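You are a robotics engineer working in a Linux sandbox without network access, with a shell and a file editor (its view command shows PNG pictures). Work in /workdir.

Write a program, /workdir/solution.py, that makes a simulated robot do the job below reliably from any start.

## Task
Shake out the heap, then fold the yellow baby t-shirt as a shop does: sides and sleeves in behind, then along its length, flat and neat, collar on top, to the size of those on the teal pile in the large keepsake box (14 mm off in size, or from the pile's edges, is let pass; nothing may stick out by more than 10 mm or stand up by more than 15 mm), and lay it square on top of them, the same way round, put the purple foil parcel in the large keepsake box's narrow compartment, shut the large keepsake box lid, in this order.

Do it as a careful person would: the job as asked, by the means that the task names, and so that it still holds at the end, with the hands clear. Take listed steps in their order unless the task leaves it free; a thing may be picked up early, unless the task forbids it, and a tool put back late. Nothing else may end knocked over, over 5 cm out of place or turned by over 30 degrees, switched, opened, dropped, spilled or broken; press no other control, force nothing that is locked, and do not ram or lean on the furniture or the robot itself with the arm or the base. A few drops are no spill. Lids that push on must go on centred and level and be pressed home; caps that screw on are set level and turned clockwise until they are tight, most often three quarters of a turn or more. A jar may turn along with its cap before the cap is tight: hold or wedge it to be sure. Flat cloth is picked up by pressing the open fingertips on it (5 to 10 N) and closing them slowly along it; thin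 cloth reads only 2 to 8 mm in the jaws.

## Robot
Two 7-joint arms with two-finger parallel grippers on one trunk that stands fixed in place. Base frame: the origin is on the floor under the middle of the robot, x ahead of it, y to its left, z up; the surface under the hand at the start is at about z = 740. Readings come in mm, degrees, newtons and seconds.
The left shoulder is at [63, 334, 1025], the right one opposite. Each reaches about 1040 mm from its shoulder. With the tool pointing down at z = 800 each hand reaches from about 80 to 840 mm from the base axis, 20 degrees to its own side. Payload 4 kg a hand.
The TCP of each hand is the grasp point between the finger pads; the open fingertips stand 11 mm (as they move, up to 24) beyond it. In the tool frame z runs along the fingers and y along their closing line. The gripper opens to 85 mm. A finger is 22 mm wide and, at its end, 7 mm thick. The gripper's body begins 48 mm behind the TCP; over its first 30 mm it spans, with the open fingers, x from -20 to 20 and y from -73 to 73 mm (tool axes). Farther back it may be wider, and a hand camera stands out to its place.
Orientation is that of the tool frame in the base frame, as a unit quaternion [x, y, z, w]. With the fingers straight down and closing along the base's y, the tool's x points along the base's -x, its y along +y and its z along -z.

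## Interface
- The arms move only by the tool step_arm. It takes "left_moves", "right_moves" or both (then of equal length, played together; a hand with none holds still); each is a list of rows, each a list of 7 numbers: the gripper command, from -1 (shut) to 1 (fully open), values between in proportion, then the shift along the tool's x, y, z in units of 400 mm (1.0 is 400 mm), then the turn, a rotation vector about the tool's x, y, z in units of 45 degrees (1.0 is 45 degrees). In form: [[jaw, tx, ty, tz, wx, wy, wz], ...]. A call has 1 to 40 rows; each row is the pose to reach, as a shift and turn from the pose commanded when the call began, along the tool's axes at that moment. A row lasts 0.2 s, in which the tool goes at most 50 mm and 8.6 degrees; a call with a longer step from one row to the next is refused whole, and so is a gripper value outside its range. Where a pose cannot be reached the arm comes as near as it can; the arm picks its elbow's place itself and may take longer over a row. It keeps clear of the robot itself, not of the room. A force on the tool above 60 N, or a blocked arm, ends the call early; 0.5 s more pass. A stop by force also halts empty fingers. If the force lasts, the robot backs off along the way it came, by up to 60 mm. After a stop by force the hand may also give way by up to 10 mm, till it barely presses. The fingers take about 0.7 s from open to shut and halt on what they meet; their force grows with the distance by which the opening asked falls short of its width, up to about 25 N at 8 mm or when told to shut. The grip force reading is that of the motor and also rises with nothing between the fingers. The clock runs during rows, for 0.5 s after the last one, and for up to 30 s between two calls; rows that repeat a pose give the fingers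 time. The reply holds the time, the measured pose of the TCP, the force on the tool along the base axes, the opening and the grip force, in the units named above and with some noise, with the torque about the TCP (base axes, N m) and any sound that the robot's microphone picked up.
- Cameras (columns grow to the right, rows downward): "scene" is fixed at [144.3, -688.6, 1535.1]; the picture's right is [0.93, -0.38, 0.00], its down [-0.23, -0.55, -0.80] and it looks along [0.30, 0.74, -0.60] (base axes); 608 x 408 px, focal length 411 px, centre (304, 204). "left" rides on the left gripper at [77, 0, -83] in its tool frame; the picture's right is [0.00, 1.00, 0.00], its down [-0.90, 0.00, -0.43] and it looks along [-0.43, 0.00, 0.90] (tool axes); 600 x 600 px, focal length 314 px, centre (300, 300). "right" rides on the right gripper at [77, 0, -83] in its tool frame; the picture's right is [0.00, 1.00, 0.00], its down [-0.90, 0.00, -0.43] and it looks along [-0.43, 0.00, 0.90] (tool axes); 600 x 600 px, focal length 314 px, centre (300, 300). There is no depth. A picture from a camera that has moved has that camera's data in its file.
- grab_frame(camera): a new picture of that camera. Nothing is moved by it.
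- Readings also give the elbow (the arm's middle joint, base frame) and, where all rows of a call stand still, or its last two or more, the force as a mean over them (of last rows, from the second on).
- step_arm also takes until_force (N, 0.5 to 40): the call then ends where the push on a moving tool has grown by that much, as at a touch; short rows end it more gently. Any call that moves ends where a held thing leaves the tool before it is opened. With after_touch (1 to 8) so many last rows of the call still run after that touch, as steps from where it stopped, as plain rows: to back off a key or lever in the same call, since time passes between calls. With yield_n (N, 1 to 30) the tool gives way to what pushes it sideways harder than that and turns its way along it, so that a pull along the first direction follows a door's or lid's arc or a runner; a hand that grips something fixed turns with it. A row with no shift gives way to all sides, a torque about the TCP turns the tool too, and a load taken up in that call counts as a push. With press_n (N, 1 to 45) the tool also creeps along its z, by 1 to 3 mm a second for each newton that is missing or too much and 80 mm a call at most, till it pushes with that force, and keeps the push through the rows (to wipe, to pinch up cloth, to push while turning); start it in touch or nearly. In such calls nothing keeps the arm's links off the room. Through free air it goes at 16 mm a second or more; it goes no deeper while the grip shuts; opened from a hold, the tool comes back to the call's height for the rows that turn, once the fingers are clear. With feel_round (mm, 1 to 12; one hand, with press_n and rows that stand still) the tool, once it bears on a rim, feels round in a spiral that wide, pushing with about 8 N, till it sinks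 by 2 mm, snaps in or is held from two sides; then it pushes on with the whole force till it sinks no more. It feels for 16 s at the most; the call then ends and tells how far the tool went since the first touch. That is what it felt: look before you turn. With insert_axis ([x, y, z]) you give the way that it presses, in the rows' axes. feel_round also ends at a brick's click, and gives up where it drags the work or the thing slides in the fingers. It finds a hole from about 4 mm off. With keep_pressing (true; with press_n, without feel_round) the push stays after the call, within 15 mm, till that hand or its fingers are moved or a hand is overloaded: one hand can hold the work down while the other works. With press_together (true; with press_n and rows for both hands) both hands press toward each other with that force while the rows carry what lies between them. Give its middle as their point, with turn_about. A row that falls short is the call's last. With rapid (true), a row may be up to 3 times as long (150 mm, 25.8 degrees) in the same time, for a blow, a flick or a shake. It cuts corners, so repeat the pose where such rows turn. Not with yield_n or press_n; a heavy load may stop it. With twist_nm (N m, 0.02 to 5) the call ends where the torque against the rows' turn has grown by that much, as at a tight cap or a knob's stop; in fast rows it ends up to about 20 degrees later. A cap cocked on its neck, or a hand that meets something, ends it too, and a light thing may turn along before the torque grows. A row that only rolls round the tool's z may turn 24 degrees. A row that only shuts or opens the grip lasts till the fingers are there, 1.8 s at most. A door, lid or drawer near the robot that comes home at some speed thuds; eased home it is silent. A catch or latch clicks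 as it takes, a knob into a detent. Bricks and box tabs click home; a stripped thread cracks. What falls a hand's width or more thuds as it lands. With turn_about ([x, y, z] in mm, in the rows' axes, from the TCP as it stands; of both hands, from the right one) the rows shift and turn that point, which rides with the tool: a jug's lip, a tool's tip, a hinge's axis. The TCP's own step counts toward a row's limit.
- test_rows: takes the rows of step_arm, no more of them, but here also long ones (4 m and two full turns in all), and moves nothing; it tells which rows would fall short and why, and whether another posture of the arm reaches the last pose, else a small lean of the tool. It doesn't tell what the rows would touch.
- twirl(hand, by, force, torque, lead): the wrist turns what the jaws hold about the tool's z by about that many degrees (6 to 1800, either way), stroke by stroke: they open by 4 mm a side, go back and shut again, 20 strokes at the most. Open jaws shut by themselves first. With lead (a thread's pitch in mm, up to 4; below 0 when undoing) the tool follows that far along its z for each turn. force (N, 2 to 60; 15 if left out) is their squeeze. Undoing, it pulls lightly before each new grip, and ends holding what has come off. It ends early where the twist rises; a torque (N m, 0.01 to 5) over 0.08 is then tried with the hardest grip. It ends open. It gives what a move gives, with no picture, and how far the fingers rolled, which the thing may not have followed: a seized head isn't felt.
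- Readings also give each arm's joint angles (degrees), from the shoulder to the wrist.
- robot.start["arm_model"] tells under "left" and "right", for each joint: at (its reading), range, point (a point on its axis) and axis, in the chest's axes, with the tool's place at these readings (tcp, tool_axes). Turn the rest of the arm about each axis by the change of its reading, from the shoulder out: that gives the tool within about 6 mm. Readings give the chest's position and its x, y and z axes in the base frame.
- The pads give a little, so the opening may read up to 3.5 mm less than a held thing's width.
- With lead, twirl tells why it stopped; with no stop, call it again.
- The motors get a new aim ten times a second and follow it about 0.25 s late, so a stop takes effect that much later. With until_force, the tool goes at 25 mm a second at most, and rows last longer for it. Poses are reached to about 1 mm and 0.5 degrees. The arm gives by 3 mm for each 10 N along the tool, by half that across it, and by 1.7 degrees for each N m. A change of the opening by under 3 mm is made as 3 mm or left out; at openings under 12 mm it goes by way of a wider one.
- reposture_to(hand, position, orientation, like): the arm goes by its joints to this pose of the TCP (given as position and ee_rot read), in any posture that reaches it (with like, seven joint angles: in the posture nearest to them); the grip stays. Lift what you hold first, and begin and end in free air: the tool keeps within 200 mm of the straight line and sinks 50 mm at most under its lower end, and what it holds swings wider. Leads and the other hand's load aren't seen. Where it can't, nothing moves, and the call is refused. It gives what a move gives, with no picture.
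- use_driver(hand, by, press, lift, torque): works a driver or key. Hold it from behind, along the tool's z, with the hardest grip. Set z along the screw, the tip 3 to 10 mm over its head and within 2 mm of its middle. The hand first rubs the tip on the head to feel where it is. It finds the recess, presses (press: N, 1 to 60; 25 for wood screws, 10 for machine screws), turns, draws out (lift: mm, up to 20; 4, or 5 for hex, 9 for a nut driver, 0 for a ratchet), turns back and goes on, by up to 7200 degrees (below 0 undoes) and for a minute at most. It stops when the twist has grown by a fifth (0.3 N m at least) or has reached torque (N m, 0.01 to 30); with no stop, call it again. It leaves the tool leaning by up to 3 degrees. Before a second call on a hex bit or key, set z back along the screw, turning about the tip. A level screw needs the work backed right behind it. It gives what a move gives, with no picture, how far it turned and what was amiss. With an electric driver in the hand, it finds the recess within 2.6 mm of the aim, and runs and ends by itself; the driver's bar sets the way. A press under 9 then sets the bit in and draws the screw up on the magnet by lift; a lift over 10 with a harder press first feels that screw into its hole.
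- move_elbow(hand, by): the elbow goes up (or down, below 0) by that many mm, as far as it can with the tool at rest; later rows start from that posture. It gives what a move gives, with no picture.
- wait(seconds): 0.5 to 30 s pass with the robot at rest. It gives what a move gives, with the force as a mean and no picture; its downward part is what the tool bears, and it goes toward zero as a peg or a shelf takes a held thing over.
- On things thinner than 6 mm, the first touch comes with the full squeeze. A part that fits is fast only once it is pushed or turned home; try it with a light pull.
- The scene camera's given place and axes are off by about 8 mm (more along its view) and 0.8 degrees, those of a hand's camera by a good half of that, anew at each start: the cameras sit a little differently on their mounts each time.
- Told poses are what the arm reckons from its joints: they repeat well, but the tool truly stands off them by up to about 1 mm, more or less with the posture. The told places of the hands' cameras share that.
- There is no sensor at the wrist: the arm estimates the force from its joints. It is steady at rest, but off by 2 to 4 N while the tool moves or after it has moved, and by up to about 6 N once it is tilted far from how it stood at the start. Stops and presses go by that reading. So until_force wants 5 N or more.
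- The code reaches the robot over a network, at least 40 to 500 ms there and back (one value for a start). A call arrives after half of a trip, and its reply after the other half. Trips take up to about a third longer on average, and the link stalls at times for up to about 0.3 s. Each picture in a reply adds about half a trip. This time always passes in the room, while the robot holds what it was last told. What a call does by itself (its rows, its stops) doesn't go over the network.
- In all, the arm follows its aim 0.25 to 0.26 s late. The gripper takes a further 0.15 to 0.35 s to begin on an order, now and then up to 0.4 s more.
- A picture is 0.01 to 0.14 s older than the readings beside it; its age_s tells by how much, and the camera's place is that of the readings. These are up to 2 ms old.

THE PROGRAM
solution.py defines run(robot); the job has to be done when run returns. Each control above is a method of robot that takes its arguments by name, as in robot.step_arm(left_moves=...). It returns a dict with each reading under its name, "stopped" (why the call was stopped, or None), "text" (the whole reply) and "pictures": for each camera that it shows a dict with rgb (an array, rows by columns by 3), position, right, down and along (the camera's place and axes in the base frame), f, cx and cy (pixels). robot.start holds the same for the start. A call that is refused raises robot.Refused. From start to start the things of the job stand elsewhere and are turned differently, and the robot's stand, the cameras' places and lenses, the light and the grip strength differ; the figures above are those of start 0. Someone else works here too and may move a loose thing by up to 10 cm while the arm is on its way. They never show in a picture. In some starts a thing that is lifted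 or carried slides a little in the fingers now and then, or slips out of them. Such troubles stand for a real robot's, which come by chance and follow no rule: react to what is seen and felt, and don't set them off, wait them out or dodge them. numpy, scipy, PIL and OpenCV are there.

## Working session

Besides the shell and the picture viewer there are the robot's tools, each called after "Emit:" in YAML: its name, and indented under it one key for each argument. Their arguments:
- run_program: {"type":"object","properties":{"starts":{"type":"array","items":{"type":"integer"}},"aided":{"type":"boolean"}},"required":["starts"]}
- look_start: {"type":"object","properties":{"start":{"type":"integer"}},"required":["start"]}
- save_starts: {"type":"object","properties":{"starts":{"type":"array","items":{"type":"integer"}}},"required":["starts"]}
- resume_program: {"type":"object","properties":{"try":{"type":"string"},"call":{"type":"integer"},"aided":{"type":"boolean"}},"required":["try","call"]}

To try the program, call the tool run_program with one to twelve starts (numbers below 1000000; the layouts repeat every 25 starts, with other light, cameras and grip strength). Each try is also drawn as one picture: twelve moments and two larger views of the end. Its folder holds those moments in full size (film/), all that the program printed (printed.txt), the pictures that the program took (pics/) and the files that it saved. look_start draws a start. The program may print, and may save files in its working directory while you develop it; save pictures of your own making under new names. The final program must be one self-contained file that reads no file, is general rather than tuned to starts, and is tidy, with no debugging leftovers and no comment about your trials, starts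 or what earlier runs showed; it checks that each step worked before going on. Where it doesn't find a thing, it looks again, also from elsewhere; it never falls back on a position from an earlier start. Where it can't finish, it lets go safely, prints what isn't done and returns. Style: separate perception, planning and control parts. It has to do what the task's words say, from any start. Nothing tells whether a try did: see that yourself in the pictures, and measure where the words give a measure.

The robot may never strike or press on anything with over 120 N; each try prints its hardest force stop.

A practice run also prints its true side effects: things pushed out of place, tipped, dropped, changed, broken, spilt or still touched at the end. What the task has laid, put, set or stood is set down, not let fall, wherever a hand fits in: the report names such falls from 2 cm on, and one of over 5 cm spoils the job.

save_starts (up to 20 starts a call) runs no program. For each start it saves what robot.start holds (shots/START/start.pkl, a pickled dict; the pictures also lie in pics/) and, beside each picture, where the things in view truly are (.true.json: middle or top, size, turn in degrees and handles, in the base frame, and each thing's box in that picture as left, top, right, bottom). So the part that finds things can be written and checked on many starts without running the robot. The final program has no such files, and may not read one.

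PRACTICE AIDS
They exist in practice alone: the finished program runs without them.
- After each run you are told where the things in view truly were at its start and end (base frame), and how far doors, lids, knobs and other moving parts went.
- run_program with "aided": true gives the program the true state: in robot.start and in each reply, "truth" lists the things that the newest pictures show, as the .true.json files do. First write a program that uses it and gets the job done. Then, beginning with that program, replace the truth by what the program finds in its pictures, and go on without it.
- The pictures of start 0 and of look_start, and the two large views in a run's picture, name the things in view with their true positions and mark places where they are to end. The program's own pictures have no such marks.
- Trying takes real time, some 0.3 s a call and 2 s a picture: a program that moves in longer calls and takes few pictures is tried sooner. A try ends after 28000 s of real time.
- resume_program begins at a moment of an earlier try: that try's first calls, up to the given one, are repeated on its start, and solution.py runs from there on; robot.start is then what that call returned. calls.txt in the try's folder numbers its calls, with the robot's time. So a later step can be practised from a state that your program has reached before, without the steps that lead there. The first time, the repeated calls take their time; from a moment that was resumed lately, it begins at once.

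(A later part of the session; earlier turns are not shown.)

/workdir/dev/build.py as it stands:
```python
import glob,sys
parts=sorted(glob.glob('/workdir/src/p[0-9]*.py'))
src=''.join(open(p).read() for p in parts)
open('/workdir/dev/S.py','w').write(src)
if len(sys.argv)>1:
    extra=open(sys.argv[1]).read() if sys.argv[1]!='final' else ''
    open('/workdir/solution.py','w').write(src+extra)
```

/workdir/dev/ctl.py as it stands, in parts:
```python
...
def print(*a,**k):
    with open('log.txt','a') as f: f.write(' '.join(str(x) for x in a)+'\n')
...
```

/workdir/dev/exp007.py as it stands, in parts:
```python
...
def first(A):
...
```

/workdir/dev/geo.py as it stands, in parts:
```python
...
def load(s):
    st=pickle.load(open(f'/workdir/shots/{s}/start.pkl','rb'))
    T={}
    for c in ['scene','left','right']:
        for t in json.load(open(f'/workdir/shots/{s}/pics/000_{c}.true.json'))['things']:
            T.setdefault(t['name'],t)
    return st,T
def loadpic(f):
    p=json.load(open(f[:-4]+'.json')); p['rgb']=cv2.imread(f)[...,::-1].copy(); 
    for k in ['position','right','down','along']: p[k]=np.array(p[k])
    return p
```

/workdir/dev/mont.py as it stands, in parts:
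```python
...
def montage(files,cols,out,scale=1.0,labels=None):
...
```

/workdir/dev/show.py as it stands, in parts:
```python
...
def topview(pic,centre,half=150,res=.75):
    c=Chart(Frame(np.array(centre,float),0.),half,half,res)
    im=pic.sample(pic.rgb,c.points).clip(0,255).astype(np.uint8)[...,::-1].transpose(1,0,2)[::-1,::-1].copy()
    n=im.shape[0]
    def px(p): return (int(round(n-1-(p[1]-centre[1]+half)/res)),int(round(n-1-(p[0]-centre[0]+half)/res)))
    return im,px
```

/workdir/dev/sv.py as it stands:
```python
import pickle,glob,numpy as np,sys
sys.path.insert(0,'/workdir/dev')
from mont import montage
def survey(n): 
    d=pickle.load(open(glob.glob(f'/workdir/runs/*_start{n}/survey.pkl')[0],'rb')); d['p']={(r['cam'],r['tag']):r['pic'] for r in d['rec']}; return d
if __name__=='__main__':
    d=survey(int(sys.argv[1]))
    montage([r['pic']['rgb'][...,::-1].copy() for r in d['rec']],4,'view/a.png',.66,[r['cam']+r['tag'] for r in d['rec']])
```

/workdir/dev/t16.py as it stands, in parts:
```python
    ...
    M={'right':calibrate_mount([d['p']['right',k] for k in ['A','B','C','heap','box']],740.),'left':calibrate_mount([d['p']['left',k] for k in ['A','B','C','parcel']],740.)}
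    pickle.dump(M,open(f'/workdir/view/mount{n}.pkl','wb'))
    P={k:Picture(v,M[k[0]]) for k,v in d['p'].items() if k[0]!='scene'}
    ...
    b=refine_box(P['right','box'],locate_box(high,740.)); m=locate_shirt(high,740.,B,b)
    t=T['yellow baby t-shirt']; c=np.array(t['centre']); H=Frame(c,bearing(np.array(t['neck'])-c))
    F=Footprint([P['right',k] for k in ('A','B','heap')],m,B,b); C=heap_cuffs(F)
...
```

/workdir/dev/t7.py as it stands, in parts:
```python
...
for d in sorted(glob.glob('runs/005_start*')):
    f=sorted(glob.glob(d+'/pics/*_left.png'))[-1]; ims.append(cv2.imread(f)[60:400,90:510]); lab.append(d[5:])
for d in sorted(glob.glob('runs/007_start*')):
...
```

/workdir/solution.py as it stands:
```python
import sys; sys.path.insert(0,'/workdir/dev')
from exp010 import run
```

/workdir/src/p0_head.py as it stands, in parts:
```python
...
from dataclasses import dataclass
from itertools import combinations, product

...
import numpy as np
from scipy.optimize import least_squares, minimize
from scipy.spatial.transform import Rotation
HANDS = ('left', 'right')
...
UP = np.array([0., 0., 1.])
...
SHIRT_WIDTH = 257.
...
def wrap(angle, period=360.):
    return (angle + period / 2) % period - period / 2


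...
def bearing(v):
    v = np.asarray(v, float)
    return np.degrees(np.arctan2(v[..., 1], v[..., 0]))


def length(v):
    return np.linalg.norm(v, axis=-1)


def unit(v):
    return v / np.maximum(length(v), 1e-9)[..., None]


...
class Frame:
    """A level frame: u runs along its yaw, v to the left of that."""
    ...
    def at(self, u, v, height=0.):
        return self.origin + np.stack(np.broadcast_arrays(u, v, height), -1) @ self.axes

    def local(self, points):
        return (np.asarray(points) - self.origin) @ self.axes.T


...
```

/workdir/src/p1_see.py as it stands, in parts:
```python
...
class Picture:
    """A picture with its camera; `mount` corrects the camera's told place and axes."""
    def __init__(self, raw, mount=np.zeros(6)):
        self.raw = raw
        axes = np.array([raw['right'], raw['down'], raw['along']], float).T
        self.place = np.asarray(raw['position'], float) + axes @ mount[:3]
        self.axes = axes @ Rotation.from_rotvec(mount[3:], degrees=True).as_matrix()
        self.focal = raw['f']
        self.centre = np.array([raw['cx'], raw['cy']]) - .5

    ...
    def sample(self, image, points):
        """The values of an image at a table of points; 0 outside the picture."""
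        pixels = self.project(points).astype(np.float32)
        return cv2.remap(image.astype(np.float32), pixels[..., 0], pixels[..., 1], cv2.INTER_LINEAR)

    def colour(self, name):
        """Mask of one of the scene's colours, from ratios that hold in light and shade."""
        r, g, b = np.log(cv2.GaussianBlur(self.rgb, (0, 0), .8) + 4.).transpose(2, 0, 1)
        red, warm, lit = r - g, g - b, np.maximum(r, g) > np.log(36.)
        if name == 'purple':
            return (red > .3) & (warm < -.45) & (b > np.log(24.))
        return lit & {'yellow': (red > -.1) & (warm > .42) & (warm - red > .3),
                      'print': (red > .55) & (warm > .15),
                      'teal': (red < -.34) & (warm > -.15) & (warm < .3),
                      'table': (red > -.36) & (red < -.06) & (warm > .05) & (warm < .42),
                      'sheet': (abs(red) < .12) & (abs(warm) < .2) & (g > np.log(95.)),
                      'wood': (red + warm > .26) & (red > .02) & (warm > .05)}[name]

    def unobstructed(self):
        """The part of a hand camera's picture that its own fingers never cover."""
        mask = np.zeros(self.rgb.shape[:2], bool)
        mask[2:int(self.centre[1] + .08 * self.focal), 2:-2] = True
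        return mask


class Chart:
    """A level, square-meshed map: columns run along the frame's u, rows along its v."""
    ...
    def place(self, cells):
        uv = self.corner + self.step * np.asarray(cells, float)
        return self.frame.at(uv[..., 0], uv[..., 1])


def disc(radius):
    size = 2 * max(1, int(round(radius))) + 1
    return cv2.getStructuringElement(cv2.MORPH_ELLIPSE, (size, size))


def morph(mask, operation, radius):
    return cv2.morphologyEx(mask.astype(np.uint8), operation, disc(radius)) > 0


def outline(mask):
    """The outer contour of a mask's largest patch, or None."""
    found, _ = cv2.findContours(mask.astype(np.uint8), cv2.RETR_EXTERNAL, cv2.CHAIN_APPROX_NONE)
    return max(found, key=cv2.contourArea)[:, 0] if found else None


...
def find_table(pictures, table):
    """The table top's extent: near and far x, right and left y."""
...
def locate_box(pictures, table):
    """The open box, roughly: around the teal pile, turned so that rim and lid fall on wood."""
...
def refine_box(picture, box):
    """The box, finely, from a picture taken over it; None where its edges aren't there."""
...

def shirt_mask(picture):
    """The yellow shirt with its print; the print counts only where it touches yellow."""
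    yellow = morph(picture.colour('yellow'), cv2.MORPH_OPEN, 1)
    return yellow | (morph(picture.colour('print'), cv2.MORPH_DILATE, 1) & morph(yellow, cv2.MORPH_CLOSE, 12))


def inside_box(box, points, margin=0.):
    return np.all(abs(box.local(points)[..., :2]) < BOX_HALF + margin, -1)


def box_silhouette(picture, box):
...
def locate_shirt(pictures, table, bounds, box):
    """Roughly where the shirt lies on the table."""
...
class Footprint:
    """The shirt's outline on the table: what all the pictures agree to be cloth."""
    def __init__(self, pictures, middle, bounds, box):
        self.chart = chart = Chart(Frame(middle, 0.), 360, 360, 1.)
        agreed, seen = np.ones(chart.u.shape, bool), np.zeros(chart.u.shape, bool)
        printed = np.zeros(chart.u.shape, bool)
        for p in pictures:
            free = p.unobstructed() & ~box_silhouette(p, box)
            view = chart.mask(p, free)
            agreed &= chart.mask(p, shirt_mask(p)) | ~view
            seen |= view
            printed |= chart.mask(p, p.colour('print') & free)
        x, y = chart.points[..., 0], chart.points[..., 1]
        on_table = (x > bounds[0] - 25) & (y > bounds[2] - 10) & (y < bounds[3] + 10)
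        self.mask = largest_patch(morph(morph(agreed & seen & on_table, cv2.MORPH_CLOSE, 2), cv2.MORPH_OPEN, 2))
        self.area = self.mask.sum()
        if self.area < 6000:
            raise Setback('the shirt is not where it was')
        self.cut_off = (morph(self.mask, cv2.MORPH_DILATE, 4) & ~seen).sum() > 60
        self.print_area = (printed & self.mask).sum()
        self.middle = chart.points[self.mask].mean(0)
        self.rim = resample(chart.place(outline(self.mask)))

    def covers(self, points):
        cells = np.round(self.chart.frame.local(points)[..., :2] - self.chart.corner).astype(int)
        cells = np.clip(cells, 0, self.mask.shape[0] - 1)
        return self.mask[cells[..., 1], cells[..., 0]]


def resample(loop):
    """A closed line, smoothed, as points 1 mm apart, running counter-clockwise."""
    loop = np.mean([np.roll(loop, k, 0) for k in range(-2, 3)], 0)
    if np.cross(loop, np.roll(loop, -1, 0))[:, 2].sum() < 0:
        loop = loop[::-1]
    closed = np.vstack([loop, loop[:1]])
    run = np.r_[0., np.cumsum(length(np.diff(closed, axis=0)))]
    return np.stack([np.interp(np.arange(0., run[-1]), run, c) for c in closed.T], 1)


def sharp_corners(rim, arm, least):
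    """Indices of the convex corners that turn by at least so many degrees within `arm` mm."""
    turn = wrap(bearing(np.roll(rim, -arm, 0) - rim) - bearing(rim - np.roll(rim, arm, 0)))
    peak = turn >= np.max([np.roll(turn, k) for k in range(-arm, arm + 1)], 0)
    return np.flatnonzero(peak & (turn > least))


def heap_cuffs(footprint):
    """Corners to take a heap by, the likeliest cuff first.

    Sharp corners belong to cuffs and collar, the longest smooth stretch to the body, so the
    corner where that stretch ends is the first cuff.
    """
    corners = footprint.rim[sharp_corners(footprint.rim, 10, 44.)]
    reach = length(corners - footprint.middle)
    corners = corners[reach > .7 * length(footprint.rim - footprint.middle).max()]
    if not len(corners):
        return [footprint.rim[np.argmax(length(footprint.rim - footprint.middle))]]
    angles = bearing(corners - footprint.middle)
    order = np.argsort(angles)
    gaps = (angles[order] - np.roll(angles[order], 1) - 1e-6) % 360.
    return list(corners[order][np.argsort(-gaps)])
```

View /workdir/view/a.png

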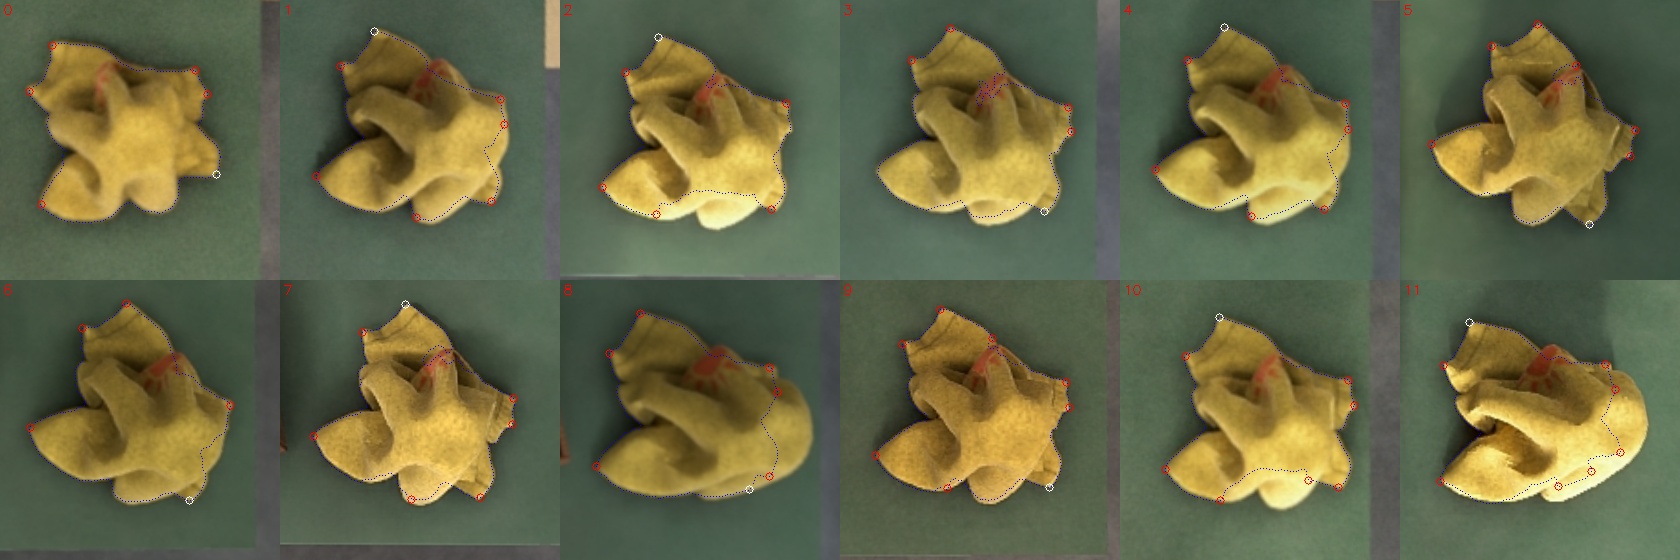

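```bash
cd /workdir/src; python3 - <<'EOF'
s=open('p1_see.py').read()
a=s.index('def shirt_mask'); b=s.index('def inside_box')
s=s[:a]+'''def shirt_mask(picture):
    """The yellow shirt, with the print and the washed-out patches that adjoin it."""
    yellow = morph(picture.colour('yellow'), cv2.MORPH_OPEN, 1)
    either = yellow | picture.colour('print') | picture.colour('glare')
    either |= picture.colour('wood') & morph(picture.colour('print'), cv2.MORPH_DILATE, 4)
    _, labels = cv2.connectedComponents(either.astype(np.uint8))
    return np.isin(labels, np.unique(labels[yellow])) & either


'''+s[b:]
s=s.replace("""                      'print':""","""                      'glare': (g > np.log(232.)) & (warm > .2) & (abs(red) < .1),
                      'print':""")
s=s.replace("+ .08 * self.focal), 2:-2]","+ .14 * self.focal), 2:-2]").replace("that its own fingers never cover","that its open fingers leave free")
a=s.index('def heap_cuffs')
s=s[:a]+'''def heap_cuffs(footprint):
    """The two likeliest cuffs of a crumpled shirt, the right-hand one first.

    A cuff in plain view is a short, straight edge between two sharp corners, far out from the
    middle; the other one is taken to be the point of the outline farthest from it.
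    """
    rim = footprint.rim
    reach = length(rim - footprint.middle)
    cuffs = [(reach[i] + reach[j], i if reach[i] > reach[j] else j, (rim[i] + rim[j]) / 2)
             for i, j in permutations(sharp_corners(rim, 10, 50.), 2)
             if 40 < length(rim[i] - rim[j]) < 85 and (j - i) % len(rim) < 1.25 * length(rim[i] - rim[j])]
    _, corner, middle = max(cuffs, key=lambda c: c[0], default=(0., reach.argmax(), rim[reach.argmax()]))
    return sorted([rim[corner], rim[length(rim - middle).argmax()]], key=lambda p: p[1])


def hanging_tips(pictures, grip):
    """The low ends of a shirt that hangs from `grip`: dips in what all pictures allow to be cloth."""
    step = 3.
    chart = Chart(Frame(grip, 0.), 150, 150, step)
    heights = np.arange(-450., -230., step)
    points = chart.points[:, :, None] + heights[:, None] * UP
    cloth = np.ones(points.shape[:3], bool)
    for p in pictures:
        mask = morph(shirt_mask(p), cv2.MORPH_DILATE, 2)
        cloth &= p.sample(mask, points.reshape(len(points), -1, 3)).reshape(cloth.shape) > .5
    hangs = np.logical_and.accumulate(morph(cloth.reshape(-1, len(heights)), cv2.MORPH_OPEN, 0)[:, ::-1], 1)
    lowest = np.where(cloth.any(2), heights[cloth.argmax(2)], 0.).astype(np.float32)
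    lowest = cv2.GaussianBlur(np.minimum(lowest, lowest.min() + 90.), (0, 0), 1.)
    dips = (lowest <= cv2.erode(lowest, disc(8))) & (lowest < min(lowest.min() + 50., -240.))
    tips = []
    for r, c in np.argwhere(dips):
        near = (length(chart.points - chart.points[r, c]) < 35.) & (lowest < lowest[r, c] + 12.)
        tips.append(chart.points[near].mean(0) + lowest[r, c] * UP)
    return tips


def find_hem(footprint):
    """The hem as (frame at its middle with u into the shirt, width), or None."""
    rim, best = footprint.rim, (.55, None)
    u, v = np.meshgrid(np.linspace(20., 140., 9), np.linspace(-.42, .42, 11))
    for i, j in permutations(sharp_corners(rim, 16, 32.), 2):
        width = length(rim[j] - rim[i])
        if not 190 < width < 290 or (j - i) % len(rim) > 1.3 * width:
            continue
        hem = Frame((rim[i] + rim[j]) / 2, bearing(rim[j] - rim[i]) + 90.)
        edge = hem.local(np.roll(rim, -i, 0)[:(j - i) % len(rim)])[:, 0]
        beside = max(footprint.covers(hem.at(u[0], s * (width / 2 + 45.))).mean() for s in (1, -1))
        score = (footprint.covers(hem.at(u, v * width)).mean() - beside
                 - abs(width - SHIRT_WIDTH) / 300. - abs(edge).max() / 120.)
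        if score > best[0]:
            best = (score, (hem, width))
    return best[1]


class FlatShirt:
    """A spread shirt, in a frame between the collar's tips with u toward the hem."""
    TOP = np.array([[12., 0.], [10., 16.], [5., 32.], [1., 45.], [11., 62.], [21., 80.], [31., 98.]])
    FLANK = np.c_[np.linspace(175., 315., 6), np.full(6, SHIRT_WIDTH / 2)]

    def __init__(self, footprint, hem):
        self.footprint = footprint
        half = np.vstack([self.TOP, self.FLANK])
        model = np.vstack([half, half * [1, -1]])
        depth = hem.local(footprint.rim)[:, 0].max()
        guess = Frame(hem.at(depth, 0.), wrap(hem.yaw + 180.))

        def moved(d):
            return Frame(guess.at(d[0], d[1]), guess.yaw + d[2] / 4.)

        def gaps(d):
            return footprint.depth(moved(d).at(*model.T))

        fit = least_squares(gaps, np.zeros(3), loss='soft_l1', f_scale=3., diff_step=None,
                            jac=lambda d: np.stack([(gaps(d + e) - gaps(d - e)) / 2 for e in np.eye(3)], 1))
        self.frame = moved(fit.x)
        self.misfit = np.sort(abs(fit.fun))[-3]
        self.length = depth


def extreme(footprint, frame, du, dv, u_range=(-np.inf, np.inf)):
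    """The outline's farthest point in a direction, as (u, v) in the frame."""
    rim = frame.local(footprint.rim)[:, :2]
    rim = rim[(rim[:, 0] > u_range[0]) & (rim[:, 0] < u_range[1])]
    reach = rim @ unit(np.array([du, dv], float))
    return rim[reach > reach.max() - 1.5].mean(0)
'''
s=s.replace("    hangs = np.logical_and.accumulate(morph(cloth.reshape(-1, len(heights)), cv2.MORPH_OPEN, 0)[:, ::-1], 1)\n","")
a=s.index('    def covers(self'); b=s.index('def resample')
s=s[:a]+'''    def depth(self, points):
        """How far inside the outline the points lie; below 0 outside."""
        cells = (self.chart.frame.local(points)[..., :2] - self.chart.corner) / self.chart.step
        return map_coordinates(self.depths, [cells[..., 1], cells[..., 0]], order=1, mode='nearest')

    def covers(self, points):
        return self.depth(points) > 0


'''+s[b:]
s=s.replace("""        self.rim = resample(chart.place(outline(self.mask)))
""","""        self.rim = resample(chart.place(outline(self.mask)))
        self.depths = distance_transform_edt(self.mask) - distance_transform_edt(~self.mask)
""").replace(", diff_step=None","")
open('p1_see.py','w').write(s)
h=open('p0_head.py').read().replace('combinations, product','combinations, permutations, product').replace('from scipy.optimize','from scipy.ndimage import distance_transform_edt, map_coordinates\nfrom scipy.optimize'); open('p0_head.py','w').write(h)
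EOF
cd ../dev; cat > t17.py <<'EOF'
import build, time, glob
from sv import *; from show import *; from geo import loadpic
np.set_printoptions(precision=1,suppress=True,linewidth=220)
for n in range(1000,1012):
    d=survey(n); T=d['T']; M=pickle.load(open(f'/workdir/view/mount{n}.pkl','rb'))
    P={k:Picture(v,M[k[0]]) for k,v in d['p'].items() if k[0]!='scene'}
    high=[P[h,k] for h in HANDS for k in 'ABC']; B=find_table(high,740.)
    b=refine_box(P['right','box'],locate_box(high,740.)); m=locate_shirt(high,740.,B,b)
    t=T['yellow baby t-shirt']; c=np.array(t['centre']); H=Frame(c,bearing(np.array(t['neck'])-c))
    F=Footprint([P['right',k] for k in ('A','B','heap')],m,B,b); C=heap_cuffs(F)
    print(n,F.area,'cuff',H.local(C[0])[:2],H.local(C[1])[:2],find_hem(F))
ims=[]; box=Frame(np.array([556.,-326,740]),10.); B=(315,1100,-700,900)
for d in sorted(glob.glob('../runs/007_start*'))+sorted(glob.glob('../runs/006_start*')):
    fs=[f for f in sorted(glob.glob(d+'/pics/*_left.png'))]
    fs=[f for f in fs if loadpic(f)['position'][2]>1120 and '000_' not in f][:2]
    for f in fs:
        r=loadpic(f); r['rgb']=r['rgb'].copy(); p=Picture(r); p.unobstructed=lambda: np.ones((600,600),bool)
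        F=Footprint([p],np.array([540.,90,742]),B,box); h=find_hem(F)
        im,px=topview(p,[540,90,742],230,1.75)
        for q in F.rim[::3]: im[tuple(np.clip(px(q)[::-1],0,len(im)-1))]=(255,0,0)
        lab='none'
        if h:
            for s in (1,-1): cv2.circle(im,px(h[0].at(0,s*h[1]/2)),4,(0,0,255),1)
            S_=FlatShirt(F,h[0]); lab='w%d L%d m%.0f a%d p%d'%(h[1],S_.length,S_.misfit,F.area/1000,F.print_area)
            if S_.length>300:
                for q in np.vstack([S_.TOP,S_.FLANK]):
                    for s in (1,-1): cv2.circle(im,px(S_.frame.at(q[0],s*q[1])),1,(0,0,255),-1)
        cv2.putText(im,lab,(30,14),0,.45,(0,0,0)); ims.append(im)
montage(ims[:30],6,'/workdir/view/a.png',1)
EOF
python3 t17.py
```

```text
1000 23891 cuff [ 38.8 -87.7] [  6.1 117.2] None
1001 22712 cuff [ 40.1 -86.9] [  9.5 117.5] None
1002 22946 cuff [ 34.8 -88.7] [  5.9 115.5] None
1003 23219 cuff [ 39.1 -87.9] [ 11.7 116.1] None
1004 23365 cuff [ 40.3 -88.9] [  7.6 116.1] None
1005 23271 cuff [ 39.5 -87.2] [  9.8 118. ] None
1006 23412 cuff [ 39.2 -87.8] [  6.  116.4] None
1007 23187 cuff [ 40.3 -88. ] [  8.3 116.9] None
1008 23937 cuff [ 35.7 -90.3] [ 10.9 116.2] None
1009 23537 cuff [ 39.6 -87.7] [  7.  118.2] None
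1010 23199 cuff [ 38.2 -87.9] [  6.  117.4] None
1011 23586 cuff [ 40.8 -88.9] [ 11.  116.9] None
```

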